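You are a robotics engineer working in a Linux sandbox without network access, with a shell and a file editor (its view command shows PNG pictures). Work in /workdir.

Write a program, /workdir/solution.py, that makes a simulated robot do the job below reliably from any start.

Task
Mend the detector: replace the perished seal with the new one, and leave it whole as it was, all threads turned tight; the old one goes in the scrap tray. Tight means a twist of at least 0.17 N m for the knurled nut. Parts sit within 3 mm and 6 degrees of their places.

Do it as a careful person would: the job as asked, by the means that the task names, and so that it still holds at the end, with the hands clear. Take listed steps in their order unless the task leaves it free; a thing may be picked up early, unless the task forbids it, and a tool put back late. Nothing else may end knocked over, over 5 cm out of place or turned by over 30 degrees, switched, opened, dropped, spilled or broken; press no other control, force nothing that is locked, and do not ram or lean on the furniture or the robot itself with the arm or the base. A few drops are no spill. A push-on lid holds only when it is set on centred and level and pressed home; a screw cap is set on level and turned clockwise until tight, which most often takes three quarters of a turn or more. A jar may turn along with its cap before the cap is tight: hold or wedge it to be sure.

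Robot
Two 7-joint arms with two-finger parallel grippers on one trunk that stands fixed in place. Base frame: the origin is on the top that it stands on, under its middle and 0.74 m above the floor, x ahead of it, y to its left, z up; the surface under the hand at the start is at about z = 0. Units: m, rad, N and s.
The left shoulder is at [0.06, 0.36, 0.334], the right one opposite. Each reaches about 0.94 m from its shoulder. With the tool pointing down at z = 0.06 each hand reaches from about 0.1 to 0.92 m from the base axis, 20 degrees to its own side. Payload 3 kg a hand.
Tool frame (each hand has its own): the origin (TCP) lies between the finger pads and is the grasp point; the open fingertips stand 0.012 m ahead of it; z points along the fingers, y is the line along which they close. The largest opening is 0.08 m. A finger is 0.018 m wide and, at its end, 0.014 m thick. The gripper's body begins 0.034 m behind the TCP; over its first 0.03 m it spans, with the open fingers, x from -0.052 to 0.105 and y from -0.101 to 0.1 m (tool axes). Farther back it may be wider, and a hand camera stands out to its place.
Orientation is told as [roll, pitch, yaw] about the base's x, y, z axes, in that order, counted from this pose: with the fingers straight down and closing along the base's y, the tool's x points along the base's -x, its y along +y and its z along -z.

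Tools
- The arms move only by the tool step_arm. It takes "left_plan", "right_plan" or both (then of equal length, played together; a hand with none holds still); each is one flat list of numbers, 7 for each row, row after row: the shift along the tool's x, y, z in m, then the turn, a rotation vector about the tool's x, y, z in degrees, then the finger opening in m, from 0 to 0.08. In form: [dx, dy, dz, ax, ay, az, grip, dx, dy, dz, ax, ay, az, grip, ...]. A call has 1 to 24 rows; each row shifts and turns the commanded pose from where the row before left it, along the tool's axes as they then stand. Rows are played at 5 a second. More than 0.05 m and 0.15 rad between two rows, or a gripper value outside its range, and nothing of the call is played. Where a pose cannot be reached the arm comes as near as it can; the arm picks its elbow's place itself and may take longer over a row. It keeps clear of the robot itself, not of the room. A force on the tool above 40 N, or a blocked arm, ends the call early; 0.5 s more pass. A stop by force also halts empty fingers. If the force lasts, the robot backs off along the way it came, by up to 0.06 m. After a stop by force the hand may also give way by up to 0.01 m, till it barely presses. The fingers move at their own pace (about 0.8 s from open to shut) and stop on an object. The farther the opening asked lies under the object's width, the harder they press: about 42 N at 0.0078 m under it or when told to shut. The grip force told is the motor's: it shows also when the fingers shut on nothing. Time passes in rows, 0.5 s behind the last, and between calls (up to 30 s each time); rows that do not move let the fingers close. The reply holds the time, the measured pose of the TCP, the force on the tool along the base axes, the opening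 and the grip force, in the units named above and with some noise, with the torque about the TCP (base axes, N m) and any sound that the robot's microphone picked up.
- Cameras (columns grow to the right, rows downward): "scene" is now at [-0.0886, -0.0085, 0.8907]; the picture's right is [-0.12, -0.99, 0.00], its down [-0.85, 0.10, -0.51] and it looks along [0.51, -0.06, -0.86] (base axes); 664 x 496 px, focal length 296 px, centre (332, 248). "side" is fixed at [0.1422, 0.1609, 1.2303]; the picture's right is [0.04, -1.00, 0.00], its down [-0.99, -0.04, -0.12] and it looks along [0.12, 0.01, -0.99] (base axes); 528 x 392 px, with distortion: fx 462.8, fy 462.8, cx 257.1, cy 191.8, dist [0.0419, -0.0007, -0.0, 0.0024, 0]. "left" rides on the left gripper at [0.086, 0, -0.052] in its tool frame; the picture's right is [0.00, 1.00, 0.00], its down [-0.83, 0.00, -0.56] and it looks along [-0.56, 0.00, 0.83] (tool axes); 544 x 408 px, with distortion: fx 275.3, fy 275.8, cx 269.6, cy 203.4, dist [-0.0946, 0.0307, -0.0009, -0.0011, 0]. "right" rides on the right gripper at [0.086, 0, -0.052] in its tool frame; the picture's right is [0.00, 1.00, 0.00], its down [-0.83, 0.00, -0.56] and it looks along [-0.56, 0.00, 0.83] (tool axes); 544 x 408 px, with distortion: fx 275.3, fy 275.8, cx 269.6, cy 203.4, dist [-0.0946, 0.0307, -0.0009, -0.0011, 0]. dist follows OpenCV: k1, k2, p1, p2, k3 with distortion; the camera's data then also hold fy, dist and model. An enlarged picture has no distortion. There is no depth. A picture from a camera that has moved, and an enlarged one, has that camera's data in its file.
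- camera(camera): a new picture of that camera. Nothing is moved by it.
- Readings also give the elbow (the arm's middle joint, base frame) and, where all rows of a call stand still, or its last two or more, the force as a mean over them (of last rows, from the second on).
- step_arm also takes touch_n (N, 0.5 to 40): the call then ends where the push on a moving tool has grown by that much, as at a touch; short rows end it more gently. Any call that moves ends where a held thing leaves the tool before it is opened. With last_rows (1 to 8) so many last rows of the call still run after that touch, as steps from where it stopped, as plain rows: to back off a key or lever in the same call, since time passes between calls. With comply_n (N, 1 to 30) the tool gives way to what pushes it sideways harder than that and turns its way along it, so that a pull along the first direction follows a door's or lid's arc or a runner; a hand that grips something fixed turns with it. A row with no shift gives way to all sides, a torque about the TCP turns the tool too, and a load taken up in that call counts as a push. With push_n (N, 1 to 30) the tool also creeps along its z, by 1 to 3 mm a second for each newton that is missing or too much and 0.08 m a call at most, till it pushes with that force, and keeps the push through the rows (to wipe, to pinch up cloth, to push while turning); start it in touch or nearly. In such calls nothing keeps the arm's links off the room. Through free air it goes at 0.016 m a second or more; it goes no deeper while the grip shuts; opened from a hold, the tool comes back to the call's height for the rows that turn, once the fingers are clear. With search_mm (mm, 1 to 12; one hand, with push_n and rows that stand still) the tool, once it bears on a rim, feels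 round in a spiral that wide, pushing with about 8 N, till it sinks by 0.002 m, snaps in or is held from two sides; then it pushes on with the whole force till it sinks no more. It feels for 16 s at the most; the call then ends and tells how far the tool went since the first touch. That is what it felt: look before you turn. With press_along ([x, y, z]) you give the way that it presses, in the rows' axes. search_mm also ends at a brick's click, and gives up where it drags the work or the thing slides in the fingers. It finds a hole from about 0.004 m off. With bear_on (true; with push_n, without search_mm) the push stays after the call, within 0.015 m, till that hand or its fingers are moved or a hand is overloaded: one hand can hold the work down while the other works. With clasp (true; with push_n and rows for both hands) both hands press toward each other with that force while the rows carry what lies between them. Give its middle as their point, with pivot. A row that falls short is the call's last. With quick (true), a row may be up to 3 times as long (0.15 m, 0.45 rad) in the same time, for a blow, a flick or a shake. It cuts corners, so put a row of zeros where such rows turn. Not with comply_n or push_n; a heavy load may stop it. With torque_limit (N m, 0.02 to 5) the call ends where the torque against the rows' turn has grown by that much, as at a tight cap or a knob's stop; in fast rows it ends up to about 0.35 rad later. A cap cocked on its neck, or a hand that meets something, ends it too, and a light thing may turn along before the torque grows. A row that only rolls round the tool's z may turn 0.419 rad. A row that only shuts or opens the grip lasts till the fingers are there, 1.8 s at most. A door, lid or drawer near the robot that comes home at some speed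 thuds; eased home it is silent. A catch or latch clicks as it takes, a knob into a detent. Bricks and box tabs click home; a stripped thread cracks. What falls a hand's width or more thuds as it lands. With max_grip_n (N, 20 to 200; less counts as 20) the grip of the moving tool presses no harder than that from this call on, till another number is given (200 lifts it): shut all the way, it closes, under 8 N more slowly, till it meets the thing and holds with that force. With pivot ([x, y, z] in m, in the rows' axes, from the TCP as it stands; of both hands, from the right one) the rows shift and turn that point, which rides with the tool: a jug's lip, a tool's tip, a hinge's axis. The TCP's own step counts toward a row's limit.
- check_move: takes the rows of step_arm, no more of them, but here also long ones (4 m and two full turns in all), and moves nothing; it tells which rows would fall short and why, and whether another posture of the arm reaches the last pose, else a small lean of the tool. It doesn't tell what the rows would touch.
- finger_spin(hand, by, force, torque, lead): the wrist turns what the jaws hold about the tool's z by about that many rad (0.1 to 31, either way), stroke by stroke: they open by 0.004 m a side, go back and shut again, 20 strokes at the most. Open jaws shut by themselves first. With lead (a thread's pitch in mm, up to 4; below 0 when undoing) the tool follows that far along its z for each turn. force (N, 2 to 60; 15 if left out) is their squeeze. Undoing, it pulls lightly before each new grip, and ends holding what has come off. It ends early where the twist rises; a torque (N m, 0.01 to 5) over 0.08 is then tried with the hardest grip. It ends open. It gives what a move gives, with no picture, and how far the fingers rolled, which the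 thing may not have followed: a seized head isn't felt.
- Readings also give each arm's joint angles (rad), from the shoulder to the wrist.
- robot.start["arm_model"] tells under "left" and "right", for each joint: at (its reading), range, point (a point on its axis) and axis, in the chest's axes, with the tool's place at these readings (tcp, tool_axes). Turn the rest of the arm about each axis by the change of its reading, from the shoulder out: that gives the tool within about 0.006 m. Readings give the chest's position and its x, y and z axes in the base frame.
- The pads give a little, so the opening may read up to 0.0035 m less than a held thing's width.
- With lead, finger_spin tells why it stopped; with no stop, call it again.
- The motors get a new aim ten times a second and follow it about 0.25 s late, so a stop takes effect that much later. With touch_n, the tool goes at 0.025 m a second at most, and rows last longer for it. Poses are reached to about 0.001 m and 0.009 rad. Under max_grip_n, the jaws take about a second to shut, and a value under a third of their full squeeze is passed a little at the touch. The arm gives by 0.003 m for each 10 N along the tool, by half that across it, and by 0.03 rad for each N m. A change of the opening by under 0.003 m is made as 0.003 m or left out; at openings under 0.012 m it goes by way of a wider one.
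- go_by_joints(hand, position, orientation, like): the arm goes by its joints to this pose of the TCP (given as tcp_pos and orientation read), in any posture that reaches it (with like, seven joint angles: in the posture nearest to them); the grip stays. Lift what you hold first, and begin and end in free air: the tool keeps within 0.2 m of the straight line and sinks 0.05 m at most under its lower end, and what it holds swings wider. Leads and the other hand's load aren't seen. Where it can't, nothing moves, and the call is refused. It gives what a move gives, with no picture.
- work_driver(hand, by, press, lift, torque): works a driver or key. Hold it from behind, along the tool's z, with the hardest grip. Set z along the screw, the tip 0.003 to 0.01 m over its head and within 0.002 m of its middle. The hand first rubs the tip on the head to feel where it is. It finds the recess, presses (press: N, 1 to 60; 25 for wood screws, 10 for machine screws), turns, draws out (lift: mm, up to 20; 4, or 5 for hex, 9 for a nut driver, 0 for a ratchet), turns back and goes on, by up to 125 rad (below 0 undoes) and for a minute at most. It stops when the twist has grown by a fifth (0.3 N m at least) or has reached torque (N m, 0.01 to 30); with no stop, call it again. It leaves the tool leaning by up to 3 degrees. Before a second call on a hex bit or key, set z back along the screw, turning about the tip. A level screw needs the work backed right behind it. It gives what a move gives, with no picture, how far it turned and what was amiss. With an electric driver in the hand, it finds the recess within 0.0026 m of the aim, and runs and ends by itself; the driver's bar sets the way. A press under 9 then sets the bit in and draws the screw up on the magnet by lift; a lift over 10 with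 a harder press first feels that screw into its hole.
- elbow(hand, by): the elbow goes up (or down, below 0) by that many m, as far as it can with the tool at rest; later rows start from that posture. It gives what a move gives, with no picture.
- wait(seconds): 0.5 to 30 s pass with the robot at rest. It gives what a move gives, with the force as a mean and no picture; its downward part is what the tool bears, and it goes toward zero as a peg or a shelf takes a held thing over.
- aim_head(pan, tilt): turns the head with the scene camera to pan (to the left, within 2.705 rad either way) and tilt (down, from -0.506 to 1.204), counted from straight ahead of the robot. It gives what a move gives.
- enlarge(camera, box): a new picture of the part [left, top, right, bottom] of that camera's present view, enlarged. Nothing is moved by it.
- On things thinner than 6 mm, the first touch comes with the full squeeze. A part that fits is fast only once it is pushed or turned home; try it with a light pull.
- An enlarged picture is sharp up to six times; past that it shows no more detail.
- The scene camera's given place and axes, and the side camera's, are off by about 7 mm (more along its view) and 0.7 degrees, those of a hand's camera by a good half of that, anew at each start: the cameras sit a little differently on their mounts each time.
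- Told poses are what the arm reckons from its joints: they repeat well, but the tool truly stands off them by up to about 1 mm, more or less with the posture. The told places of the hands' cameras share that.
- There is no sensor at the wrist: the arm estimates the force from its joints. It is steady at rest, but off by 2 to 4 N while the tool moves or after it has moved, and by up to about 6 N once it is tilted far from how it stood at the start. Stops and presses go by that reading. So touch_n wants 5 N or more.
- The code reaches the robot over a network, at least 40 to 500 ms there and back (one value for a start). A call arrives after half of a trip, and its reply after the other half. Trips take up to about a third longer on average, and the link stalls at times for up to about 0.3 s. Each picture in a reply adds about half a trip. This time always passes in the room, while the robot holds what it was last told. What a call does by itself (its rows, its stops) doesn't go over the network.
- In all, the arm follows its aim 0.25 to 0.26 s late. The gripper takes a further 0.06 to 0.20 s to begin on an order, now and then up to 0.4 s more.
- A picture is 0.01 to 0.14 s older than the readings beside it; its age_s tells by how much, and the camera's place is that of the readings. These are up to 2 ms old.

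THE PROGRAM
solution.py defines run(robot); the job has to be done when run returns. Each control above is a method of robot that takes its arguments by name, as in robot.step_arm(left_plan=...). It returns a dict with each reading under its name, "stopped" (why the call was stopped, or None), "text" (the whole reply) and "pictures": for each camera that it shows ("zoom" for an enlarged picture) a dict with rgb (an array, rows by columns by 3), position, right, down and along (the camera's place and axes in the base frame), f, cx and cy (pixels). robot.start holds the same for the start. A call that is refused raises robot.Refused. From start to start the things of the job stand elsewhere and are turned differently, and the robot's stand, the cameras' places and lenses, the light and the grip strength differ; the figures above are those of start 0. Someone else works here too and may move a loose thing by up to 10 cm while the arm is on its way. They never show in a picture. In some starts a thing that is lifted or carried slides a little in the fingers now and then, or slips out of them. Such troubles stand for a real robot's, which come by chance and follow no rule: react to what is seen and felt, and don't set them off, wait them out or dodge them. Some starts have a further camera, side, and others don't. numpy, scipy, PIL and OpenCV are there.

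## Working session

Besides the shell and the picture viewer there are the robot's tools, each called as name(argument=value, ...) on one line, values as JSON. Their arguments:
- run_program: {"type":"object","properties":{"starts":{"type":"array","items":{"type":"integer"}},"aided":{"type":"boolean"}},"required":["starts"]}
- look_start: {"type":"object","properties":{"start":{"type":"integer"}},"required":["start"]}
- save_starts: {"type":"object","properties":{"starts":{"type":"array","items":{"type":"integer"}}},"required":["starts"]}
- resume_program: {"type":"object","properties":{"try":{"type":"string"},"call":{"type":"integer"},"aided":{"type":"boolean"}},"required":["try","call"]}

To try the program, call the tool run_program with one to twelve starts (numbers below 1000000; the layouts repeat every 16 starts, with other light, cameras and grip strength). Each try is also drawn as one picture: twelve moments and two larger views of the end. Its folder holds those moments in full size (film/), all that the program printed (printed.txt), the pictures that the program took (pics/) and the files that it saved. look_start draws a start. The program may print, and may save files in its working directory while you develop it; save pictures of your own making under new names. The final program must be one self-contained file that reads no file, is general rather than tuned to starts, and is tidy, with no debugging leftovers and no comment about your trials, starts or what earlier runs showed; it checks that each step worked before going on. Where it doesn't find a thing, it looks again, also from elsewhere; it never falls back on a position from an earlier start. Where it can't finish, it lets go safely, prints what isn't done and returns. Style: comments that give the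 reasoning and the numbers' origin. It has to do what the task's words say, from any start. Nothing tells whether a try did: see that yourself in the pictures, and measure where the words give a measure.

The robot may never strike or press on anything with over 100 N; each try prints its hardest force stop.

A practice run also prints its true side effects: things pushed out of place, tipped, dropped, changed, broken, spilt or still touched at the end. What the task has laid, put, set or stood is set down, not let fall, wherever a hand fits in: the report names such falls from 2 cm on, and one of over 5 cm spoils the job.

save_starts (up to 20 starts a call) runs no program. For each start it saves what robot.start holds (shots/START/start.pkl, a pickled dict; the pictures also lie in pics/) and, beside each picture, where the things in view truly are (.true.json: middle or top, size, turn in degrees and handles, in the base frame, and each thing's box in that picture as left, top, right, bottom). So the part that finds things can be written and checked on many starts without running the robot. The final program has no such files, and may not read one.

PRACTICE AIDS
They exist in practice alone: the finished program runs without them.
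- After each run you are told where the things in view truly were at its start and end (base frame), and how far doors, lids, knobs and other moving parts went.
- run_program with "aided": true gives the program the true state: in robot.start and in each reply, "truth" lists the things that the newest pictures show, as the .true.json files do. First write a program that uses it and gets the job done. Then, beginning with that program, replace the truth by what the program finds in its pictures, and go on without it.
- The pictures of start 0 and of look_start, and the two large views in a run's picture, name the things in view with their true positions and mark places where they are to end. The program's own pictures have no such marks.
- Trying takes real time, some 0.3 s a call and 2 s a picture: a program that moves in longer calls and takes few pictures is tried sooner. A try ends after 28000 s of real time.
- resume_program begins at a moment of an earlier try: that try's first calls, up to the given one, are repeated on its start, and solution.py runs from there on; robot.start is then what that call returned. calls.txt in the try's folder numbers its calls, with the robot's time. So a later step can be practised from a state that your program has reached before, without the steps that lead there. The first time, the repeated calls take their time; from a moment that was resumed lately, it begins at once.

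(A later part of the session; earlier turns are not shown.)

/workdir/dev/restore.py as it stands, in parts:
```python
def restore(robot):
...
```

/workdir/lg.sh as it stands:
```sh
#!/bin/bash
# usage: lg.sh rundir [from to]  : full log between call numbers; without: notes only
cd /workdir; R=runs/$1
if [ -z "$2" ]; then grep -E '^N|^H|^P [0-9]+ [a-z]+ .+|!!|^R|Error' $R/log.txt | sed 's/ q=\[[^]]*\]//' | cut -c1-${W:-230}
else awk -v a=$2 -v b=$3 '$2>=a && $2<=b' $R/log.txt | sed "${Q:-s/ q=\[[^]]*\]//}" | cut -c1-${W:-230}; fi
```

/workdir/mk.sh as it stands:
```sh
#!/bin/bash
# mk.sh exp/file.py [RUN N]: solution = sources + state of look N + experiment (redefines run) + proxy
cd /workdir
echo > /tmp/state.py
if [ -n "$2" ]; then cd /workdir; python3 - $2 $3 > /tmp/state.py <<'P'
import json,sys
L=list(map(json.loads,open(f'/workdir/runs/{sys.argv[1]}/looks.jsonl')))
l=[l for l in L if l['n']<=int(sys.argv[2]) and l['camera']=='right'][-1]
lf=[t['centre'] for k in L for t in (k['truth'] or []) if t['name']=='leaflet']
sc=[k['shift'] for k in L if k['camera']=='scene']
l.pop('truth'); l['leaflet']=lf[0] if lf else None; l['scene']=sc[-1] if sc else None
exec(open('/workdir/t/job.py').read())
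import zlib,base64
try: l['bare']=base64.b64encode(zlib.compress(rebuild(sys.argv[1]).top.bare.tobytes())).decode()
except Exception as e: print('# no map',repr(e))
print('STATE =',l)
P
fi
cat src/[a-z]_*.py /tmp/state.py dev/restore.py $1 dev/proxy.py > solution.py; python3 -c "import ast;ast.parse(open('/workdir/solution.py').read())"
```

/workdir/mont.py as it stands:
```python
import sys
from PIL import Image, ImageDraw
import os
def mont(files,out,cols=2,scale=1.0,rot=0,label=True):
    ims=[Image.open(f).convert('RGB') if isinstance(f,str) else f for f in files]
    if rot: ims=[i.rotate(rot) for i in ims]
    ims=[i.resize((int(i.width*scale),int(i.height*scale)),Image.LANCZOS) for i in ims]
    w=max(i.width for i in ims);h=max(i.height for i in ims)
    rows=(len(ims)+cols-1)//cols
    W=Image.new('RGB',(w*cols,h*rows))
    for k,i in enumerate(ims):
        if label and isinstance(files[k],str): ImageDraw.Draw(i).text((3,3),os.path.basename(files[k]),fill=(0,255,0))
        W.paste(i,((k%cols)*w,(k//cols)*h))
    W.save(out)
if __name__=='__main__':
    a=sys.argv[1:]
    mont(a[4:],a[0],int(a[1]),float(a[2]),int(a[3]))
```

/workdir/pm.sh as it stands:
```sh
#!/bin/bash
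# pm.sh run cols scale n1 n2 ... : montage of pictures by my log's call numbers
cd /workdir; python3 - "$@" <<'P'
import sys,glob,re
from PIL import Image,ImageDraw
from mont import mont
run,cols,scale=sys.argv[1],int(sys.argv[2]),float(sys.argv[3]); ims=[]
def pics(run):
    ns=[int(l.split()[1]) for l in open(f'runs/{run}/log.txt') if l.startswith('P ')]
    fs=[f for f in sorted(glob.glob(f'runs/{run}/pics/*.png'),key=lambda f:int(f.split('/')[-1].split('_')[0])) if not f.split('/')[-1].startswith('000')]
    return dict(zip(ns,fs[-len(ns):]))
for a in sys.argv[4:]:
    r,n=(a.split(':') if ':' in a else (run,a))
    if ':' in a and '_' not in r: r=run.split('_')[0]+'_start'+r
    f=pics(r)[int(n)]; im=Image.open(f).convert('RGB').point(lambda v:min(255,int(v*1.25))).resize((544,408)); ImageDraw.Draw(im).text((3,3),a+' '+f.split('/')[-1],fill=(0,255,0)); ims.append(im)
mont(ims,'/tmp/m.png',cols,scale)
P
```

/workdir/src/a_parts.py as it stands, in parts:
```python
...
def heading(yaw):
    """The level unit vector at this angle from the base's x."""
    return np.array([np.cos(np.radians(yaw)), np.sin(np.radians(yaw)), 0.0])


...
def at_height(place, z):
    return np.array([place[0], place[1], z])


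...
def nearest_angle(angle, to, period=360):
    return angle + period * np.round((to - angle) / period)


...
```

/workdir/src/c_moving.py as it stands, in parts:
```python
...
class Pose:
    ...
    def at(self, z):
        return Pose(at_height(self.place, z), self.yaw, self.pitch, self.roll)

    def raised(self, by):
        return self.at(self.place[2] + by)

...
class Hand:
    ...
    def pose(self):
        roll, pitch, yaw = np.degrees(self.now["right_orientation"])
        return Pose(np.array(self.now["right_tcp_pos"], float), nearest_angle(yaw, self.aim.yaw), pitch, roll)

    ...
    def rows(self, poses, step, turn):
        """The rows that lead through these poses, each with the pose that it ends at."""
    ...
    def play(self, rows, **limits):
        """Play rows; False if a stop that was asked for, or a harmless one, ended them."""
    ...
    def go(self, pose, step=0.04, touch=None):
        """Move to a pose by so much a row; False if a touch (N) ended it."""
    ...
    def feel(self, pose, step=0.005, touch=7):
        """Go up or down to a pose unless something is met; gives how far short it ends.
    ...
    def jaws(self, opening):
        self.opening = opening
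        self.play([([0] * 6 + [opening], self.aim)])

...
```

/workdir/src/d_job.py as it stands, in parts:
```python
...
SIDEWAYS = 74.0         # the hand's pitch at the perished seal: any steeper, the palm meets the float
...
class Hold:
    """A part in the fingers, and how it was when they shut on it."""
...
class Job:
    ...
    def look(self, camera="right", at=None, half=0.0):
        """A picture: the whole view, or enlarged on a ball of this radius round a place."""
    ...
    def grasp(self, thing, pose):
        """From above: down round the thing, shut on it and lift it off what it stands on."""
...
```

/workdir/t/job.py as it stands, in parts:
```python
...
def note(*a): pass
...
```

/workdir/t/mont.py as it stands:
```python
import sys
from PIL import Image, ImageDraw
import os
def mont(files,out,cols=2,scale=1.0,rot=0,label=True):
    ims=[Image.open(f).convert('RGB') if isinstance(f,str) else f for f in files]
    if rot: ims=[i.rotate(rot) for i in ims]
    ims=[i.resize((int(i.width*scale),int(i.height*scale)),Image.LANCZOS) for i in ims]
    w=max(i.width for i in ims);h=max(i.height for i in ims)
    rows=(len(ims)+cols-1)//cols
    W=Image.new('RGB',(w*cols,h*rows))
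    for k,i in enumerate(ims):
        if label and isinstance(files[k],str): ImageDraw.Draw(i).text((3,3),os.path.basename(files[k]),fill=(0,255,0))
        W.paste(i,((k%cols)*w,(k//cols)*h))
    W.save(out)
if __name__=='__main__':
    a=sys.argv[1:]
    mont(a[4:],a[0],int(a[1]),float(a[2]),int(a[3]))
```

```bash
cd /workdir; ./lg.sh 056_start46 0 200 | grep -v '^P' | cut -c1-150
```

```text
m 3 t=356.0 wait [193.8 180.8 55.6] [-0.4 74.2 -52.4] F[1.6 -1.0 -2.7] Mz=0.14 w=68.3 gf=0.0 {'seconds': 0.5}  
m 4 t=357.5 4 [193.9 179.9 75.2] [1.0 73.9 -51.1] F[1.0 -1.9 -4.0] Mz=-0.05 w=68.3 gf=0.1 {'touch_n': 7}  
N 4 t=357.5 VARIANT 47 0.008 36
m 5 t=358.8 3 [191.3 184.3 73.7] [0.2 73.9 -42.8] F[0.7 -1.4 -2.8] Mz=-0.05 w=68.3 gf=0.0 {'touch_n': 7}  
m 6 t=361.4 10 [191.8 184.3 56.0] [0.3 74.0 -42.7] F[1.3 -1.3 -2.3] Mz=-0.06 w=68.3 gf=0.0 {'touch_n': 7}  
m 7 t=362.7 1 [191.7 184.3 56.0] [0.3 73.9 -42.7] F[1.6 -1.2 -2.0] Mz=0.05 w=51.4 gf=35.1   
m 8 t=364.4 5 [191.8 184.4 75.2] [0.4 73.9 -42.7] F[1.8 -1.3 -4.7] Mz=0.01 w=51.4 gf=35.6 {'touch_n': 15}  
m 9 t=365.8 4 [193.3 180.3 90.4] [-0.3 74.0 -52.5] F[2.2 -1.2 -4.0] Mz=0.05 w=51.4 gf=35.1 {'touch_n': 15}  
m 11 t=369.5 20 [193.5 180.7 119.4] [-0.4 73.9 -52.5] F[1.4 -1.2 -4.9] Mz=0.07 w=33.7 gf=4.4 {'touch_n': 15} !! stopped in row 15 (right hand): the he
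m 12 t=371.4 6 [193.5 180.6 129.8] [-0.3 73.9 -52.5] F[1.2 -1.2 -5.0] Mz=-0.02 w=33.8 gf=0.0 {'touch_n': 15}  
m 14 t=372.8 3 [193.5 180.0 150.0] [-0.4 73.9 -52.6] F[1.8 -1.0 -4.4] Mz=0.03 w=33.8 gf=0.1   
N 15 t=372.8 RESULT 47 0.008 36 0.0338 False
m 16 t=376.7 15 [193.4 180.3 90.2] [-0.2 74.0 -52.4] F[1.3 -0.8 -2.9] Mz=0.09 w=33.8 gf=0.2 {'touch_n': 7}  
m 17 t=377.9 6 [193.1 180.8 87.9] [-0.1 74.0 -51.2] F[1.8 -2.6 -4.7] Mz=0.28 w=34.0 gf=0.8 {'touch_n': 7} TOUCH 
m 18 t=379.6 7 [191.9 181.1 85.1] [-0.1 74.1 -48.0] F[1.0 -5.6 -2.2] Mz=0.03 w=34.3 gf=2.1 {'touch_n': 7} TOUCH 
m 19 t=380.8 6 [192.9 180.7 84.6] [-0.3 74.2 -46.7] F[1.0 -4.6 -2.2] Mz=0.18 w=34.2 gf=1.4 {'touch_n': 7} TOUCH 
m 20 t=381.9 9 [193.2 180.7 84.7] [-0.2 74.3 -46.1] F[0.8 -6.4 -4.2] Mz=0.04 w=34.3 gf=1.4 {'touch_n': 7} TOUCH 
m 21 t=383.0 14 [193.0 180.9 83.7] [-1.2 74.0 -46.5] F[1.2 -5.9 -4.6] Mz=0.12 w=34.3 gf=1.8 {'touch_n': 7} TOUCH 
m 22 t=384.2 13 [192.9 181.0 83.7] [-0.7 74.1 -45.8] F[1.6 -6.8 -2.1] Mz=-0.01 w=34.4 gf=1.7 {'touch_n': 7} TOUCH 
m 23 t=385.9 1 [192.8 180.8 83.7] [-0.5 74.0 -45.7] F[1.8 -2.0 -2.9] Mz=0.00 w=68.1 gf=0.1   
N 24 t=385.9 VARIANT 47 0.008 36
m 25 t=387.8 5 [192.0 186.3 75.5] [0.0 73.8 -43.1] F[1.5 -1.6 -2.7] Mz=0.03 w=68.1 gf=0.0 {'touch_n': 7}  
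m 26 t=390.6 11 [192.2 184.3 54.7] [0.0 73.8 -43.1] F[1.9 -0.6 -3.6] Mz=0.00 w=68.1 gf=0.0 {'touch_n': 7}  
m 27 t=391.9 1 [191.9 184.6 55.3] [0.1 73.8 -42.5] F[2.5 0.2 -2.0] Mz=-0.07 w=53.0 gf=34.9   
m 28 t=393.5 5 [191.5 184.3 75.1] [1.2 74.1 -42.0] F[1.1 -1.5 -4.7] Mz=-0.07 w=53.0 gf=35.3 {'touch_n': 15}  
m 29 t=395.0 4 [193.5 179.9 89.8] [-0.1 74.0 -51.9] F[0.5 -0.6 -4.0] Mz=-0.10 w=53.0 gf=35.0 {'touch_n': 15}  
m 31 t=398.0 21 [193.6 180.0 111.0] [0.0 74.0 -51.8] F[1.1 -1.4 -4.0] Mz=0.05 w=35.6 gf=3.2 {'touch_n': 15} !! stopped in row 12 (right hand): the hel
m 32 t=400.6 10 [193.4 180.4 129.8] [-0.1 74.0 -52.4] F[1.1 -1.1 -3.5] Mz=0.18 w=35.6 gf=3.5 {'touch_n': 15}  
m 34 t=402.2 3 [193.7 180.6 150.1] [-0.2 74.0 -52.5] F[1.8 -1.1 -4.1] Mz=-0.02 w=35.6 gf=3.6   
N 35 t=402.2 RESULT 47 0.008 36 0.0356 True
m 36 t=406.3 16 [193.5 180.6 90.2] [-0.1 74.0 -52.4] F[0.7 -0.4 -1.2] Mz=0.09 w=52.2 gf=35.0 {'touch_n': 7}  
m 37 t=408.1 6 [191.1 183.8 74.9] [-0.3 74.2 -43.2] F[1.3 -0.9 -2.5] Mz=0.18 w=52.9 gf=35.0 {'touch_n': 7}  
m 38 t=410.0 6 [191.9 184.6 59.6] [-0.3 74.2 -43.2] F[2.0 -1.8 2.8] Mz=0.17 w=52.9 gf=35.1 {'touch_n': 7}  
m 39 t=411.5 1 [191.9 184.6 59.6] [-0.3 74.2 -43.3] F[1.7 -0.9 -2.3] Mz=0.18 w=67.9 gf=0.1   
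N 40 t=411.5 VARIANT 47 0.008 36
m 41 t=414.0 8 [191.9 184.5 73.2] [0.9 73.8 -42.1] F[1.8 -0.7 -4.8] Mz=-0.01 w=67.9 gf=0.1 {'touch_n': 7}  
m 42 t=416.6 10 [191.8 184.4 55.1] [-0.4 74.2 -43.4] F[1.3 -1.4 -2.4] Mz=0.10 w=67.9 gf=0.1 {'touch_n': 7}  
m 43 t=417.9 1 [191.9 184.4 55.4] [-0.3 74.2 -43.8] F[1.7 -1.1 -1.4] Mz=-0.05 w=52.8 gf=34.8   
m 44 t=419.6 5 [191.3 184.5 75.2] [-0.5 74.1 -43.5] F[1.0 -1.1 -3.7] Mz=-0.11 w=52.8 gf=35.4 {'touch_n': 15}  
m 45 t=421.0 4 [194.1 180.3 89.5] [-0.5 73.9 -52.7] F[0.0 0.3 -3.5] Mz=-0.02 w=52.8 gf=34.8 {'touch_n': 15}  
m 47 t=423.7 21 [193.2 180.7 109.2] [-0.2 73.8 -52.4] F[1.2 -1.4 -4.6] Mz=0.03 w=35.7 gf=5.6 {'touch_n': 15} !! stopped in row 11 (right hand): the he
m 48 t=424.7 11 [193.2 180.9 114.1] [-0.4 73.9 -52.6] F[2.4 -1.9 -4.1] Mz=-0.02 w=35.4 gf=2.6 {'touch_n': 15} !! stopped in row 3 (right hand): the he
m 49 t=427.2 8 [192.9 180.3 129.8] [-0.4 73.9 -52.5] F[0.5 -1.5 -4.1] Mz=-0.11 w=35.5 gf=3.4 {'touch_n': 15}  
m 51 t=428.8 3 [192.9 180.4 150.1] [-0.4 73.8 -52.6] F[3.3 -0.6 -4.8] Mz=0.09 w=35.5 gf=3.3   
N 52 t=428.8 RESULT 47 0.008 36 0.0355 True
m 53 t=432.9 16 [193.4 180.8 89.4] [-0.3 73.9 -52.4] F[1.0 -0.2 -2.0] Mz=0.18 w=51.0 gf=34.8 {'touch_n': 7}  
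m 54 t=434.7 6 [192.1 183.9 75.3] [0.5 73.7 -42.3] F[2.1 -0.4 -2.0] Mz=0.24 w=51.2 gf=35.3 {'touch_n': 7}  
m 55 t=436.2 6 [192.3 184.4 69.6] [0.4 73.7 -42.6] F[1.6 -1.7 -1.7] Mz=0.17 w=51.2 gf=35.7 {'touch_n': 7} TOUCH 
m 56 t=437.4 6 [192.0 184.1 69.1] [0.3 73.7 -42.6] F[1.8 -0.4 -2.1] Mz=0.15 w=51.2 gf=35.0 {'touch_n': 7} TOUCH 
m 57 t=438.5 1 [192.3 183.8 69.3] [-0.9 74.1 -43.7] F[1.4 0.0 -2.7] Mz=0.23 w=68.2 gf=0.0   
N 58 t=438.5 VARIANT 47 0.008 36
m 59 t=440.0 3 [191.8 184.4 75.2] [-0.1 74.3 -43.3] F[2.4 -1.0 -3.4] Mz=0.02 w=68.2 gf=0.1 {'touch_n': 7}  
m 60 t=442.6 10 [191.5 184.2 54.7] [0.0 74.3 -43.2] F[1.3 -0.9 -2.5] Mz=-0.06 w=68.2 gf=0.0 {'touch_n': 7}  
m 61 t=443.9 1 [191.6 184.2 54.8] [0.0 74.3 -43.2] F[1.2 -0.9 -2.6] Mz=-0.12 w=51.5 gf=35.2   
m 62 t=445.7 6 [192.0 184.8 75.2] [0.0 74.3 -43.2] F[1.2 -0.8 -4.1] Mz=0.04 w=51.5 gf=34.6 {'touch_n': 15}  
m 63 t=447.2 4 [193.8 180.9 90.1] [0.9 74.0 -51.0] F[1.9 -0.3 -3.8] Mz=0.06 w=51.5 gf=35.2 {'touch_n': 15}  
m 65 t=450.0 20 [193.7 180.8 111.6] [0.8 73.9 -51.2] F[2.3 -1.8 -3.6] Mz=0.07 w=35.7 gf=2.8 {'touch_n': 15} !! stopped in row 11 (right hand): the hel
m 66 t=452.6 10 [193.3 181.1 129.7] [0.7 73.9 -51.3] F[1.4 -1.4 -4.1] Mz=0.05 w=35.9 gf=2.9 {'touch_n': 15}  
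m 68 t=454.1 3 [193.6 180.7 149.7] [0.7 73.9 -51.3] F[1.5 -0.1 -3.8] Mz=0.17 w=35.9 gf=3.6   
N 69 t=454.1 RESULT 47 0.008 36 0.0359 True
m 70 t=458.0 15 [193.2 180.1 89.7] [0.7 73.9 -51.3] F[1.2 -1.7 -2.0] Mz=0.04 w=50.3 gf=35.4 {'touch_n': 7}  
m 71 t=459.9 6 [192.4 183.6 75.0] [-0.3 74.1 -43.3] F[1.9 -2.1 -2.5] Mz=0.09 w=51.2 gf=35.4 {'touch_n': 7}  
m 72 t=461.9 6 [192.4 183.7 61.8] [-0.2 74.2 -43.3] F[2.9 -1.6 -2.0] Mz=0.17 w=51.2 gf=35.3 {'touch_n': 7} TOUCH 
m 73 t=463.1 2 [192.4 183.7 61.8] [-0.4 74.2 -43.4] F[3.1 0.0 -1.9] Mz=0.17 w=51.2 gf=34.7 {'touch_n': 7} TOUCH 
m 74 t=464.1 1 [191.8 184.7 61.8] [-0.3 74.2 -43.4] F[2.5 -0.1 -3.4] Mz=0.19 w=68.1 gf=0.1   
N 75 t=464.1 VARIANT 49 0.007 36
m 76 t=466.4 7 [190.6 185.7 75.3] [0.7 73.8 -40.4] F[1.4 -0.7 -4.8] Mz=-0.10 w=68.1 gf=0.1 {'touch_n': 7}  
m 77 t=469.1 10 [190.5 186.1 55.2] [0.6 73.8 -40.4] F[0.8 -0.2 -2.5] Mz=-0.01 w=68.1 gf=0.1 {'touch_n': 7}  
m 78 t=470.1 1 [190.7 185.9 55.2] [0.6 73.8 -40.4] F[0.9 -0.7 -2.3] Mz=0.02 w=51.5 gf=34.8   
m 79 t=471.8 5 [191.5 185.4 75.2] [-0.5 74.1 -41.5] F[1.1 -1.1 -5.4] Mz=-0.05 w=51.5 gf=34.7 {'touch_n': 15}  
m 80 t=473.2 4 [193.5 180.7 90.0] [0.0 73.9 -52.0] F[0.6 -0.3 -4.4] Mz=-0.01 w=51.5 gf=35.2 {'touch_n': 15}  
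m 82 t=475.9 21 [193.3 180.5 107.8] [-0.1 73.9 -52.2] F[1.2 -0.6 -4.5] Mz=0.00 w=37.5 gf=5.8 {'touch_n': 15} !! stopped in row 10 (right hand): the he
m 83 t=477.0 12 [193.4 180.5 113.7] [-0.1 73.9 -52.2] F[1.7 -0.6 -3.7] Mz=0.15 w=35.5 gf=3.6 {'touch_n': 15} !! stopped in row 4 (right hand): the hel
m 84 t=479.4 9 [193.3 180.3 130.3] [-0.1 73.9 -52.2] F[1.1 -0.3 -4.8] Mz=0.01 w=35.5 gf=3.8 {'touch_n': 15}  
m 86 t=480.7 2 [193.3 180.3 150.0] [-0.2 73.8 -52.3] F[1.6 -1.3 -3.1] Mz=-0.10 w=35.5 gf=3.5   
N 87 t=480.7 RESULT 49 0.007 36 0.0355 True
m 88 t=484.6 15 [193.4 180.5 89.4] [-0.1 73.9 -52.2] F[0.9 -1.5 -2.7] Mz=0.05 w=51.2 gf=35.4 {'touch_n': 7}  
m 89 t=486.4 6 [191.9 185.2 74.7] [-0.4 74.1 -41.2] F[0.7 -1.1 -2.5] Mz=-0.05 w=51.4 gf=35.0 {'touch_n': 7}  
m 90 t=488.2 6 [191.8 184.8 65.5] [0.0 74.0 -41.0] F[1.1 -1.2 -2.7] Mz=0.08 w=51.4 gf=34.9 {'touch_n': 7} TOUCH 
m 91 t=489.3 4 [191.8 184.8 65.5] [-0.1 74.0 -41.1] F[0.9 -1.3 -2.6] Mz=0.05 w=51.4 gf=35.3 {'touch_n': 7} TOUCH 
m 92 t=490.3 1 [190.7 185.0 65.5] [-0.1 74.0 -41.1] F[2.1 -1.6 -2.6] Mz=0.08 w=68.4 gf=0.0   
N 93 t=490.3 VARIANT 49 0.007 36
m 94 t=492.2 5 [191.0 185.6 75.4] [0.0 73.9 -41.0] F[1.1 -1.8 -4.2] Mz=-0.23 w=68.4 gf=0.0 {'touch_n': 7}  
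m 95 t=494.8 10 [190.7 186.2 54.8] [-0.1 74.0 -41.1] F[2.0 -1.0 -2.2] Mz=0.21 w=68.4 gf=0.1 {'touch_n': 7}  
m 96 t=495.9 1 [190.7 186.1 54.8] [-0.1 74.0 -41.1] F[1.3 -1.1 -2.1] Mz=0.24 w=51.5 gf=35.3   
m 97 t=497.8 6 [192.0 184.9 75.0] [-0.1 74.0 -41.1] F[1.5 -0.8 -3.7] Mz=0.09 w=51.5 gf=35.1 {'touch_n': 15}  
m 98 t=499.2 4 [193.0 180.8 90.2] [0.1 73.9 -52.2] F[0.8 -0.5 -3.6] Mz=0.07 w=51.5 gf=35.0 {'touch_n': 15}  
m 100 t=501.8 20 [193.7 180.7 109.1] [-0.1 73.8 -52.4] F[1.5 -0.8 -4.8] Mz=0.06 w=35.1 gf=3.4 {'touch_n': 15} !! stopped in row 10 (right hand): the h
m 101 t=504.7 11 [193.7 181.0 130.1] [0.0 73.9 -52.3] F[1.2 -1.0 -3.2] Mz=-0.05 w=35.2 gf=3.9 {'touch_n': 15}  
m 103 t=506.0 2 [193.8 179.8 150.1] [0.0 73.9 -52.3] F[1.5 -0.5 -4.7] Mz=0.04 w=35.2 gf=3.2   
N 104 t=506.0 RESULT 49 0.007 36 0.0352 True
m 105 t=510.1 16 [193.2 180.6 89.7] [0.0 73.9 -52.3] F[2.2 -2.0 -2.4] Mz=0.06 w=50.6 gf=35.0 {'touch_n': 7}  
m 106 t=511.9 6 [190.9 185.2 74.7] [-0.3 74.1 -41.0] F[0.5 0.0 -1.9] Mz=0.22 w=51.3 gf=34.8 {'touch_n': 7}  
m 107 t=513.8 6 [191.3 185.8 57.9] [-0.4 74.1 -41.1] F[0.9 -0.4 -1.9] Mz=0.10 w=51.3 gf=35.3 {'touch_n': 7}  
m 108 t=515.0 1 [191.3 185.9 58.0] [-0.1 74.1 -41.2] F[0.9 -1.1 -2.9] Mz=-0.08 w=68.3 gf=0.1   
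N 109 t=515.0 VARIANT 49 0.007 36
m 110 t=517.7 9 [191.9 185.3 75.3] [-0.1 74.1 -41.2] F[1.5 -1.8 -3.9] Mz=-0.02 w=68.3 gf=0.0 {'touch_n': 7}  
m 111 t=520.4 10 [190.9 185.2 55.3] [-0.2 74.1 -41.2] F[1.9 0.0 -2.6] Mz=0.24 w=68.3 gf=0.1 {'touch_n': 7}  
m 112 t=521.5 1 [191.2 185.4 55.6] [-0.1 74.1 -41.2] F[3.0 1.8 -2.5] Mz=0.24 w=51.4 gf=35.5   
m 113 t=523.1 5 [191.1 185.1 75.3] [-0.2 74.1 -41.3] F[1.4 -0.3 -3.8] Mz=0.04 w=51.4 gf=34.7 {'touch_n': 15}  
m 114 t=524.6 4 [192.8 180.5 89.4] [0.2 74.0 -51.7] F[1.7 -0.8 -4.2] Mz=0.17 w=51.4 gf=34.6 {'touch_n': 15}  
m 116 t=527.4 21 [193.0 180.5 109.4] [0.2 74.0 -51.8] F[0.9 -1.2 -4.2] Mz=-0.13 w=34.3 gf=4.0 {'touch_n': 15} !! stopped in row 11 (right hand): the h
m 117 t=530.2 11 [193.3 180.3 129.8] [0.2 74.0 -51.8] F[1.4 -1.4 -4.7] Mz=0.04 w=34.4 gf=4.2 {'touch_n': 15}  
m 119 t=531.7 3 [193.2 180.2 150.2] [0.1 74.0 -51.9] F[1.2 -1.1 -3.3] Mz=0.10 w=34.4 gf=4.4   
N 120 t=531.7 RESULT 49 0.007 36 0.0344 True
m 121 t=535.9 16 [193.1 180.7 90.2] [0.2 74.0 -51.8] F[0.6 -1.0 -2.2] Mz=-0.04 w=50.7 gf=35.1 {'touch_n': 7}  
m 122 t=537.7 6 [191.7 185.2 74.8] [-0.4 74.2 -41.4] F[1.4 -0.7 -1.9] Mz=0.12 w=51.3 gf=35.0 {'touch_n': 7}  
m 123 t=539.8 6 [190.6 185.7 60.3] [-0.3 74.2 -41.3] F[1.0 0.1 -1.8] Mz=0.17 w=51.3 gf=35.3 {'touch_n': 7} TOUCH 
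m 124 t=540.9 2 [190.6 185.7 60.1] [0.1 74.0 -40.9] F[-0.5 1.5 3.2] Mz=0.04 w=51.3 gf=35.0 {'touch_n': 7}  
m 125 t=542.5 1 [190.6 185.7 60.0] [0.1 73.9 -40.9] F[1.1 -0.7 -2.1] Mz=0.06 w=68.3 gf=0.1   
N 126 t=542.5 VARIANT 47 0.008 36
m 127 t=545.0 8 [193.1 184.2 73.0] [0.0 73.9 -43.1] F[0.8 -1.1 -3.9] Mz=-0.01 w=68.3 gf=0.1 {'touch_n': 7}  
m 128 t=547.5 9 [191.5 184.0 54.8] [-0.1 74.0 -43.1] F[0.8 -1.5 -1.2] Mz=-0.01 w=68.3 gf=0.1 {'touch_n': 7}  
m 129 t=548.5 1 [192.0 184.4 55.5] [-0.1 74.0 -43.2] F[1.9 -0.5 -0.9] Mz=-0.03 w=51.5 gf=35.1   
m 130 t=550.2 5 [191.6 184.4 75.2] [0.0 74.0 -43.1] F[1.6 -1.5 -5.1] Mz=-0.04 w=51.5 gf=34.8 {'touch_n': 15}  
m 131 t=551.7 4 [193.6 179.8 90.1] [-0.2 74.0 -52.3] F[1.2 -0.7 -3.9] Mz=-0.03 w=51.5 gf=34.8 {'touch_n': 15}  
m 133 t=554.5 20 [193.3 180.1 110.0] [0.0 73.9 -52.0] F[0.9 -0.1 -4.9] Mz=-0.06 w=33.9 gf=4.4 {'touch_n': 15} !! stopped in row 11 (right hand): the h
m 134 t=557.3 11 [193.8 180.6 130.1] [-0.1 73.9 -52.2] F[1.8 -0.9 -3.9] Mz=0.02 w=33.8 gf=3.9 {'touch_n': 15}  
m 136 t=558.6 2 [193.5 180.5 149.9] [-0.2 73.9 -52.2] F[1.2 -0.9 -4.0] Mz=-0.02 w=33.8 gf=3.7   
N 137 t=558.6 RESULT 47 0.008 36 0.0338 True
m 138 t=562.5 15 [193.6 180.6 90.4] [-0.1 74.0 -52.1] F[2.0 -0.6 -2.9] Mz=0.19 w=50.7 gf=35.2 {'touch_n': 7}  
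m 139 t=564.4 6 [192.3 184.7 75.0] [-0.3 74.0 -43.4] F[1.5 -2.0 -2.8] Mz=0.10 w=51.4 gf=35.1 {'touch_n': 7}  
m 140 t=566.5 6 [192.2 184.3 60.7] [-0.4 74.1 -43.6] F[0.4 -0.8 -2.0] Mz=0.04 w=51.4 gf=35.1 {'touch_n': 7} TOUCH 
m 141 t=567.8 2 [192.2 184.3 60.6] [-0.1 74.1 -43.3] F[0.8 -0.3 -2.0] Mz=0.05 w=51.4 gf=34.9 {'touch_n': 7} TOUCH 
m 142 t=568.9 1 [192.2 184.3 60.6] [-0.1 74.1 -43.3] F[0.7 -0.3 -2.2] Mz=0.05 w=68.4 gf=0.1   
```

```bash
cd /workdir; ./lg.sh 056_start46 0 200 | grep -E '^P|^H|VARIANT|RESULT' | cut -c1-150; sed -n 40,56p dev/proxy.py | cut -c1-260
```

```text
P 1 right float[185 190 73] tube[359 -87 40] gasket[359 -87 82] head[435 -9 21]y-92 nut[210 -10 8] nut[185 40 8] old[185 190 48] tray[161 -170 4]y-126
P 2 scene 
N 4 t=357.5 VARIANT 47 0.008 36
P 10 right old[187 187 83]
P 13 right float[184 191 73] old[184 193 61]t25
P 15 right 
N 15 t=372.8 RESULT 47 0.008 36 0.0338 False
P 24 right old[184 192 61]t22
N 24 t=385.9 VARIANT 47 0.008 36
P 30 right float[184 190 73] old[186 188 95]t21
P 33 right old[186 189 131]t20
P 35 right old[186 189 151]t20
N 35 t=402.2 RESULT 47 0.008 36 0.0356 True
P 40 right old[184 192 60]t20
N 40 t=411.5 VARIANT 47 0.008 36
P 46 right old[187 188 94]t20
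P 50 right old[184 191 123]t19
P 52 right old[184 192 144]t19
N 52 t=428.8 RESULT 47 0.008 36 0.0355 True
P 58 right float[184 191 73]t1 old[182 193 62]t24
N 58 t=438.5 VARIANT 47 0.008 36
P 64 right float[184 191 73] old[186 190 97]t24
P 67 right old[184 191 131]t25
P 69 right old[184 191 151]t25
N 69 t=454.1 RESULT 47 0.008 36 0.0359 True
P 75 right float[184 191 73]t1 old[182 192 62]t24
N 75 t=464.1 VARIANT 49 0.007 36
P 81 right float[185 190 73] old[187 189 97]t23
P 85 right old[186 189 126]t24
P 87 right old[186 189 145]t24
N 87 t=480.7 RESULT 49 0.007 36 0.0355 True
P 93 right float[184 191 73] old[183 192 61]t24
N 93 t=490.3 VARIANT 49 0.007 36
P 99 right float[185 190 73] old[186 188 96]t24
P 102 right old[187 188 133]t23
P 104 right old[187 187 153]t23
N 104 t=506.0 RESULT 49 0.007 36 0.0352 True
P 109 right old[184 191 60]t17
N 109 t=515.0 VARIANT 49 0.007 36
P 115 right old[187 187 94]t17
P 118 right old[187 187 129]t17
P 120 right old[187 187 150]t17
N 120 t=531.7 RESULT 49 0.007 36 0.0344 True
P 126 right float[186 190 73] old[184 191 60]t16
N 126 t=542.5 VARIANT 47 0.008 36
P 132 right old[187 188 95]t16
P 135 right old[186 188 130]t16
P 137 right old[186 188 149]t16
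N 137 t=558.6 RESULT 47 0.008 36 0.0338 True
P 143 right old[184 191 60]t16
        return call
_TR=[None]; _LK=open('looks.jsonl','w')
import json as _json, os as _os
_look=Job.look
def _dev_look(self,camera='right',at=None,half=0.0):
    v=_look(self,camera,at,half); p=self.hand.pose
    print(_json.dumps(dict(n=_T[0],camera=camera,mount=self.mounts[camera].tolist(),table=[float(x) for x in v.table],place=p.place.tolist(),angles=p.angles.tolist(),width=self.hand.width,shift=self.shifts[camera].tolist(),held=self.hold and self.hold.thing.na
    if self.hold and camera=='right' and _TR[0]:
        nm={'new seal':'seal'}.get(self.hold.thing.name,self.hold.thing.name)
        c=sorted([t for t in _TR[0] if t['name']==nm],key=lambda t:np.linalg.norm(np.array(t['centre'])-p.place))
        if c: print('H',_T[0],nm,_f((np.array(c[0]['centre'])-p.place)@p.axes-[0,0,self.hold.thing.kind.hold_z-(0.04 if nm=='sight tube' else self.hold.thing.kind.height/2)],1000),'tilt',c[0]['tilt'],'w %.1f'%(self.hand.width*1000),file=_LOG,flush=True)
    return v
Job.look=_dev_look
_run=run
def run(robot):
    try: _run(_Proxy(robot))
    except Exception:
```

```bash
cd /workdir; cat > exp/e11.py <<'P'
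def run(robot):
    job=restore(robot); hand=job.hand; hand.opening=0.068; hand.soft=True
    def P(a,s,z):
        way=nearest_angle(job.detector.yaw,90,180)+a
        return Pose(at_height(job.detector.place-s*heading(way),z),nearest_angle(way-180,hand.pose.yaw),SIDEWAYS)
    lift=P(38,0.012,0.0552); grasp=P(47,0.008,0.0552)
    hand.feel(lift.at(0.075))
    hand.go(grasp.at(0.075),step=0.002,touch=7)
    hand.feel(grasp,step=0.002)
    hand.jaws(0.036); job.hold=Hold(job.old_seal,hand.pose,hand.width)
    hand.feel(grasp.at(0.075),step=0.004,touch=15)
    hand.feel(lift.at(0.09),step=0.004,touch=15)
    job.look()
    hand.play(hand.rows([lift.at(0.13)],0.002,8),touch_n=15)
    for i in range(6):
        job.look(at=hand.pose.place,half=0.05)
        hand.go(hand.pose.raised(0.002 if i else 0),touch=15)
P
./mk.sh exp/e11.py 049_start46 157
```

```text
(no output)
```

resume_program(try="049_start46", call=164, aided=true)

```text
start 46: the program ran to its end; ended at 377 s after 23 calls; force stops 0; side effects: none; picture: runs/057_start46/film.png
truly, at the start (base frame, m): seal middle [0.288, 0.078, 0.006], turned 22.0 degrees; sight tube middle [0.185, 0.19, 0.094], turned -90.0 degrees; vent head middle [0.185, 0.19, 0.164], turned -90.0 degrees; knurled nut middle [0.185, 0.231, 0.163], turned -90.0 degrees; knurled nut middle [0.185, 0.149, 0.163], turned -90.0 degrees; perished seal middle [0.185, 0.19, 0.048], turned -90.0 degrees; scrap tray top [0.161, -0.17, 0.004], turned -126.0 degrees; leaflet middle [0.448, 0.422, 0.133], turned -81.0 degrees
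truly, at the end (base frame, m): detector float middle [0.184, 0.191, 0.074], turned -90.0 degrees; sight tube middle [0.359, -0.087, 0.04], turned -80.0 degrees; top gasket middle [0.359, -0.087, 0.082], turned -80.0 degrees; vent head middle [0.435, -0.009, 0.021], turned -92.0 degrees; knurled nut middle [0.21, -0.01, 0.008], turned 82.0 degrees; knurled nut middle [0.185, 0.04, 0.008], turned 56.0 degrees; perished seal middle [0.184, 0.195, 0.063], turned -113.0 degrees; scrap tray top [0.161, -0.17, 0.004], turned -126.0 degrees; leaflet middle [0.448, 0.422, 0.133], turned -81.0 degrees; scrap tray middle [0.161, -0.17, 0.011], turned -126.0 degrees; door lever middle [0.672, 1.062, 0.281], turned to -0.0 degrees (shut 0.0, open 40.0)
truly, parts that move: door lever turns from 0 (shut) to 40 (open) degrees: -0 at the start, -0 to -0 on the way, -0 at the end
```

```bash
cd /workdir; ./lg.sh 057_start46 7 200 | cut -c1-150; ./pm.sh 057_start46 3 1 10 12 14 16 18 20
```

```text
m 7 t=362.7 1 [191.7 184.3 56.0] [0.3 73.9 -42.7] F[1.6 -1.2 -2.0] Mz=0.05 w=51.4 gf=35.1   
m 8 t=364.4 5 [191.8 184.4 75.2] [0.4 73.9 -42.7] F[1.8 -1.3 -4.7] Mz=0.01 w=51.4 gf=35.6 {'touch_n': 15}  
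m 9 t=365.8 4 [193.3 180.3 90.4] [-0.3 74.0 -52.5] F[2.2 -1.2 -4.0] Mz=0.05 w=51.4 gf=35.1 {'touch_n': 15}  
P 10 right old[187 187 83]
H 10 perished seal [-4.6 -0.9 2.3] tilt 0 w 51.4
m 11 t=369.8 20 [193.7 180.6 117.3] [-0.5 74.0 -52.6] F[1.8 -1.2 -3.5] Mz=-0.02 w=34.8 gf=1.9 {'touch_n': 15} !! stopped in row 15 (right hand): the h
P 12 right old[185 190 81]t32
H 12 perished seal [-31.4 -1.0 13.8] tilt 32 w 34.8
m 13 t=371.4 1 [193.8 180.6 117.1] [-0.5 74.0 -52.7] F[1.8 -1.3 -3.4] Mz=-0.01 w=33.9 gf=0.1 {'touch_n': 15}  
P 14 right float[184 191 74]t3 old[184 195 63]t19
H 14 perished seal [-47.2 1.2 23.1] tilt 19 w 33.9
m 15 t=372.5 1 [193.8 180.7 119.1] [-0.5 73.9 -52.7] F[1.7 -0.8 -3.0] Mz=0.11 w=33.9 gf=0.0 {'touch_n': 15}  
P 16 right 
H 16 perished seal [-49.1 1.2 23.7] tilt 19 w 33.9
m 17 t=373.6 1 [193.7 180.8 121.4] [-0.5 73.9 -52.7] F[0.7 -1.9 -4.0] Mz=-0.06 w=33.9 gf=0.1 {'touch_n': 15}  
P 18 right 
H 18 perished seal [-51.4 1.2 24.2] tilt 19 w 33.9
m 19 t=374.6 1 [193.5 180.6 123.8] [-0.5 74.0 -52.7] F[1.1 -1.9 -4.0] Mz=-0.18 w=33.9 gf=0.1 {'touch_n': 15}  
P 20 right 
H 20 perished seal [-53.7 1.5 24.8] tilt 19 w 33.9
m 21 t=375.7 1 [193.8 180.5 125.5] [-0.5 74.0 -52.7] F[1.7 -1.7 -3.6] Mz=0.05 w=33.9 gf=0.0 {'touch_n': 15}  
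P 22 right 
H 22 perished seal [-55.2 1.3 25.5] tilt 19 w 33.9
m 23 t=376.8 1 [193.9 180.6 127.8] [-0.6 73.9 -52.7] F[1.2 -0.3 -3.2] Mz=0.11 w=33.9 gf=0.2 {'touch_n': 15}  
```

View /tmp/m.png

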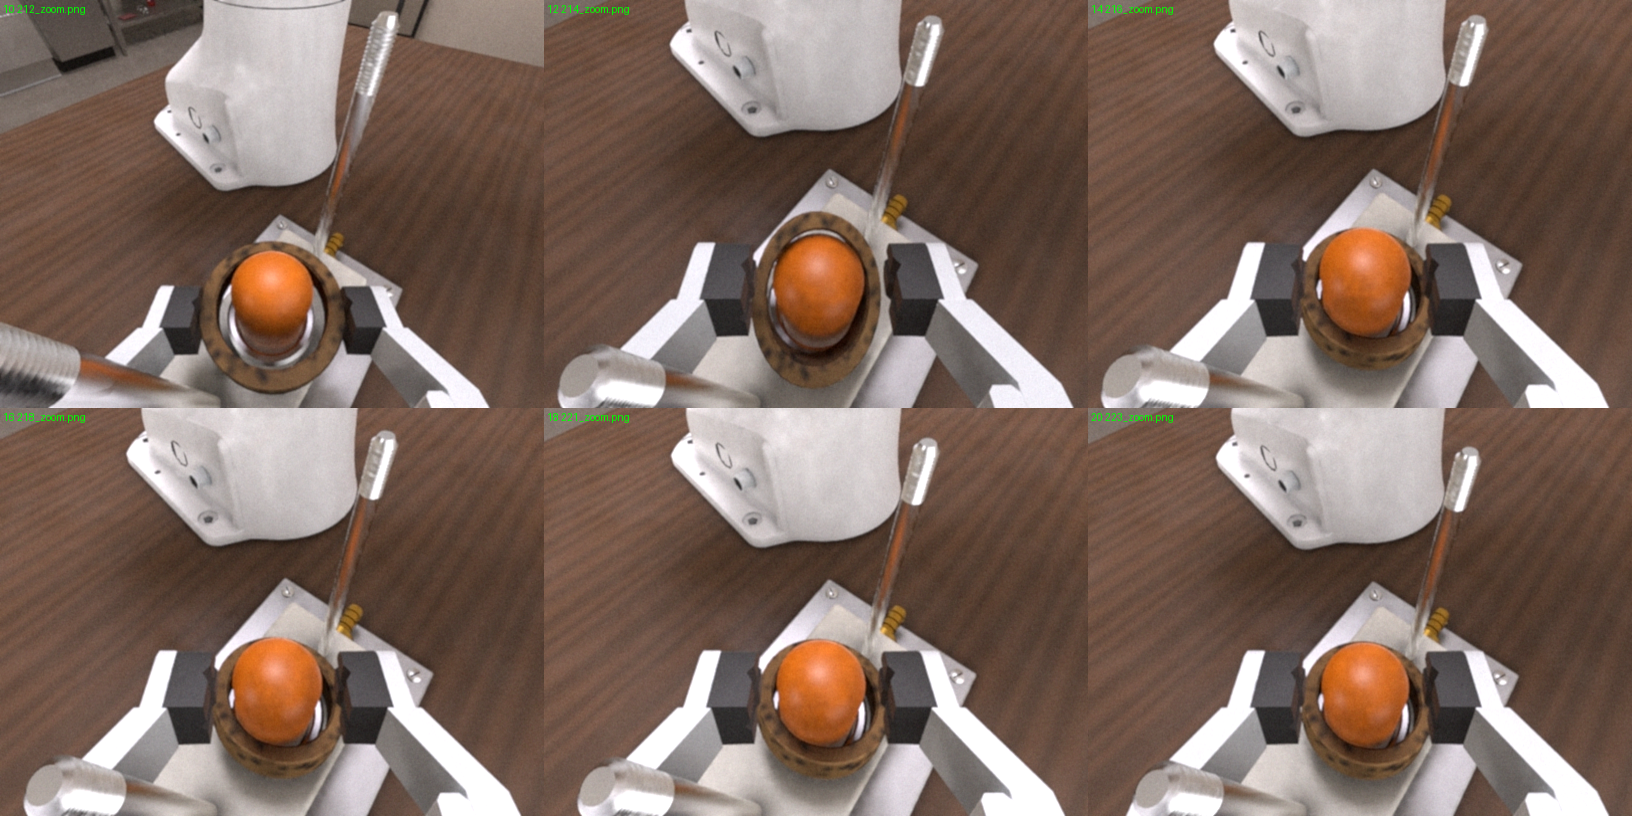

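```bash
cd /workdir; cat > exp/e12.py <<'P'
def run(robot):
    job=restore(robot); hand=job.hand; hand.opening=0.068; hand.soft=True
    def P(a,s,z):
        way=nearest_angle(job.detector.yaw,90,180)+a
        return Pose(at_height(job.detector.place-s*heading(way),z),nearest_angle(way-180,hand.pose.yaw),SIDEWAYS)
    grasp=P(38,0.012,0.0552); back=P(38,0.0155,0.0552)
    hand.jaws(0.036)
    hand.feel(grasp.at(0.074),step=0.004,touch=15)
    hand.go(back.at(0.074),step=0.002)
    hand.feel(back.at(0.070),step=0.002)
    for i in range(8):
        job.hold=None
        with contextlib.suppress(Slipped): hand.jaws(0.06)
        job.look()
        hand.feel(grasp,step=0.003)
        hand.jaws(0.036); job.hold=Hold(job.old_seal,hand.pose,hand.width)
        if hand.width<0.046:
            note('no ring'); return
        try:
            hand.feel(grasp.at(0.09),step=0.004,touch=15)
            job.look()
            with contextlib.suppress(Slipped): hand.feel(grasp.at(0.13),step=0.002,touch=15)
            hand.go(grasp.at(0.15),step=0.01)
            job.look()
            note('RESULT',hand.width,hand.grips)
            with contextlib.suppress(Slipped): hand.feel(grasp.at(0.09),step=0.004)
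            with contextlib.suppress(Slipped): hand.feel(back.at(0.08),step=0.003)
            with contextlib.suppress(Slipped): hand.feel(back.at(0.06),step=0.003)
        except Trouble as t:
            note('RESULT','LOST',t)
P
./mk.sh exp/e12.py 049_start46 157
```

```text
(no output)
```

resume_program(try="049_start46", call=164, aided=true)

```text
start 46: the program ran to its end; ended at 537 s after 116 calls; force stops 0; side effects: fob seal old is still touched; picture: runs/058_start46/film.png
truly, at the start (base frame, m): seal middle [0.288, 0.078, 0.006], turned 22.0 degrees; sight tube middle [0.185, 0.19, 0.094], turned -90.0 degrees; vent head middle [0.185, 0.19, 0.164], turned -90.0 degrees; knurled nut middle [0.185, 0.231, 0.163], turned -90.0 degrees; knurled nut middle [0.185, 0.149, 0.163], turned -90.0 degrees; perished seal middle [0.185, 0.19, 0.048], turned -90.0 degrees; scrap tray top [0.161, -0.17, 0.004], turned -126.0 degrees; leaflet middle [0.448, 0.422, 0.133], turned -81.0 degrees
truly, at the end (base frame, m): detector float middle [0.186, 0.188, 0.074], turned -87.0 degrees; sight tube middle [0.359, -0.087, 0.04], turned -80.0 degrees; top gasket middle [0.359, -0.087, 0.082], turned -80.0 degrees; vent head middle [0.435, -0.009, 0.021], turned -92.0 degrees; knurled nut middle [0.21, -0.01, 0.008], turned 82.0 degrees; knurled nut middle [0.185, 0.04, 0.008], turned 56.0 degrees; perished seal middle [0.187, 0.187, 0.061], turned -100.0 degrees; scrap tray top [0.161, -0.17, 0.004], turned -126.0 degrees; leaflet middle [0.448, 0.422, 0.133], turned -81.0 degrees; scrap tray middle [0.161, -0.17, 0.011], turned -126.0 degrees; door lever middle [0.672, 1.062, 0.281], turned to -0.0 degrees (shut 0.0, open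 40.0)
truly, parts that move: door lever turns from 0 (shut) to 40 (open) degrees: -0 at the start, -0 to -0 on the way, -0 at the end
```

```bash
cd /workdir; ./lg.sh 058_start46 4 12 | cut -c1-130;  ./lg.sh 058_start46 13 300 | grep -E '^P|^H|^N|!!' | cut -c1-130
```

```text
m 4 t=357.3 1 [194.0 180.6 55.6] [-0.4 74.2 -52.4] F[1.4 -1.5 -3.2] Mz=0.08 w=51.3 gf=34.7   
m 5 t=359.0 5 [193.6 180.3 73.6] [1.1 73.9 -51.0] F[0.3 -1.0 -4.0] Mz=-0.02 w=51.3 gf=34.9 {'touch_n': 15}  
m 6 t=360.1 2 [194.5 178.4 74.0] [1.0 74.1 -51.1] F[-1.1 0.3 -1.5] Mz=-0.09 w=51.3 gf=35.1   
m 7 t=361.3 3 [195.0 178.1 71.8] [0.9 74.2 -51.1] F[-0.9 1.7 4.0] Mz=-0.02 w=51.3 gf=35.1 {'touch_n': 7}  
m 8 t=362.8 1 [195.1 178.1 71.6] [0.9 74.2 -51.1] F[0.8 -1.1 -2.6] Mz=-0.03 w=60.3 gf=0.2   
P 9 right old[186 189 60]t18
m 10 t=364.9 6 [193.9 179.4 53.7] [-0.3 73.9 -52.2] F[1.6 -1.2 0.5] Mz=0.03 w=60.3 gf=0.1 {'touch_n': 7}  
m 11 t=366.1 1 [194.3 179.7 53.9] [-0.8 73.6 -52.7] F[2.0 -1.5 1.7] Mz=0.07 w=51.8 gf=35.2   
m 12 t=368.8 10 [193.1 180.7 89.1] [-0.4 73.7 -52.6] F[2.7 -0.6 -4.6] Mz=0.09 w=51.8 gf=35.1 {'touch_n': 15}  
P 13 right old[185 190 96]t18
H 13 perished seal [10.1 -0.7 1.4] tilt 18 w 51.8
m 14 t=371.4 21 [193.4 181.1 107.0] [-0.5 73.7 -52.7] F[2.0 -0.6 -4.6] Mz=0.12 w=35.3 gf=4.3 {'touch_n': 15} !! stopped in row 10 
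P 17 right old[185 188 154]t19
H 17 perished seal [7.0 -1.2 1.8] tilt 19 w 35.3
N 17 t=375.5 RESULT 0.0353 True
P 22 right float[185 189 73] old[186 187 60]t25
P 26 right old[187 188 94]t25
H 26 perished seal [6.7 -1.1 -0.0] tilt 25 w 52.0
m 27 t=392.5 21 [193.4 181.1 110.6] [0.0 74.0 -52.1] F[2.2 -0.8 -4.1] Mz=0.17 w=35.1 gf=3.8 {'touch_n': 15} !! stopped in row 11 (
P 30 right old[186 188 150]t24
H 30 perished seal [3.2 -1.2 1.4] tilt 24 w 35.2
N 30 t=396.4 RESULT 0.0352 True
P 36 right old[186 187 60]t26
P 40 right float[186 189 73]t1 old[187 187 95]t25
H 40 perished seal [7.1 -1.5 -0.7] tilt 25 w 52.0
P 43 right old[186 188 151]t25
H 43 perished seal [3.6 -1.1 1.4] tilt 25 w 36.5
N 43 t=417.4 RESULT 0.0365 True
P 49 right float[186 189 74]t6 old[187 187 61]t27
P 54 right float[184 191 73] old[187 187 96]t26
H 54 perished seal [8.3 -1.2 -1.0] tilt 26 w 51.7
P 57 right old[187 188 152]t26
H 57 perished seal [4.9 -0.4 0.2] tilt 26 w 36.6
N 57 t=440.7 RESULT 0.0366 True
P 62 right float[186 189 73]t2 old[187 188 61]t26
P 66 right old[185 189 97]t25
H 66 perished seal [9.9 -1.1 0.4] tilt 25 w 51.6
m 67 t=458.0 20 [193.0 180.3 106.0] [0.1 73.9 -52.2] F[1.5 -1.5 -3.9] Mz=-0.01 w=36.3 gf=2.9 {'touch_n': 15} !! stopped in row 9 (
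P 70 right old[185 189 155]t25
H 70 perished seal [7.9 -1.2 1.5] tilt 25 w 36.4
N 70 t=462.5 RESULT 0.0364 True
P 75 right float[185 189 73] old[187 188 60]t24
P 79 right old[187 188 95]t24
H 79 perished seal [7.5 -0.9 -0.2] tilt 24 w 51.8
m 80 t=478.4 20 [193.2 180.5 107.3] [-0.2 73.9 -52.5] F[0.8 -1.2 -4.4] Mz=-0.12 w=34.7 gf=3.5 {'touch_n': 15} !! stopped in row 9 
P 83 right old[186 188 151]t24
H 83 perished seal [3.7 -0.8 1.5] tilt 24 w 34.8
N 83 t=482.5 RESULT 0.0348 True
P 89 right old[188 186 63]t19
P 93 right old[188 186 99]t20
H 93 perished seal [11.5 -1.2 -3.0] tilt 20 w 51.7
m 94 t=500.8 21 [193.5 180.5 103.4] [0.7 73.9 -51.5] F[2.0 -0.7 -3.1] Mz=0.04 w=34.4 gf=4.3 {'touch_n': 15} !! stopped in row 8 (r
P 97 right old[187 187 155]t19
H 97 perished seal [7.5 -1.0 -1.2] tilt 19 w 34.4
N 97 t=505.4 RESULT 0.0344 True
P 102 right old[187 187 60]t25
P 106 right old[187 187 95]t25
H 106 perished seal [6.8 -1.6 -0.7] tilt 25 w 52.0
m 107 t=522.0 20 [192.6 178.9 106.0] [0.1 74.3 -52.0] F[1.4 0.0 -3.8] Mz=0.20 w=42.1 gf=23.4 {'touch_n': 15} !! stopped in row 10 
m 108 t=524.4 13 [192.9 180.7 122.6] [0.1 74.2 -52.0] F[1.2 -1.5 -3.3] Mz=0.04 w=35.4 gf=3.8 {'touch_n': 15} !! stopped in row 10 
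P 111 right float[185 190 73] old[187 188 135]t25
H 111 perished seal [-11.7 -0.3 4.8] tilt 25 w 35.4
N 111 t=526.9 RESULT 0.0354 True
```

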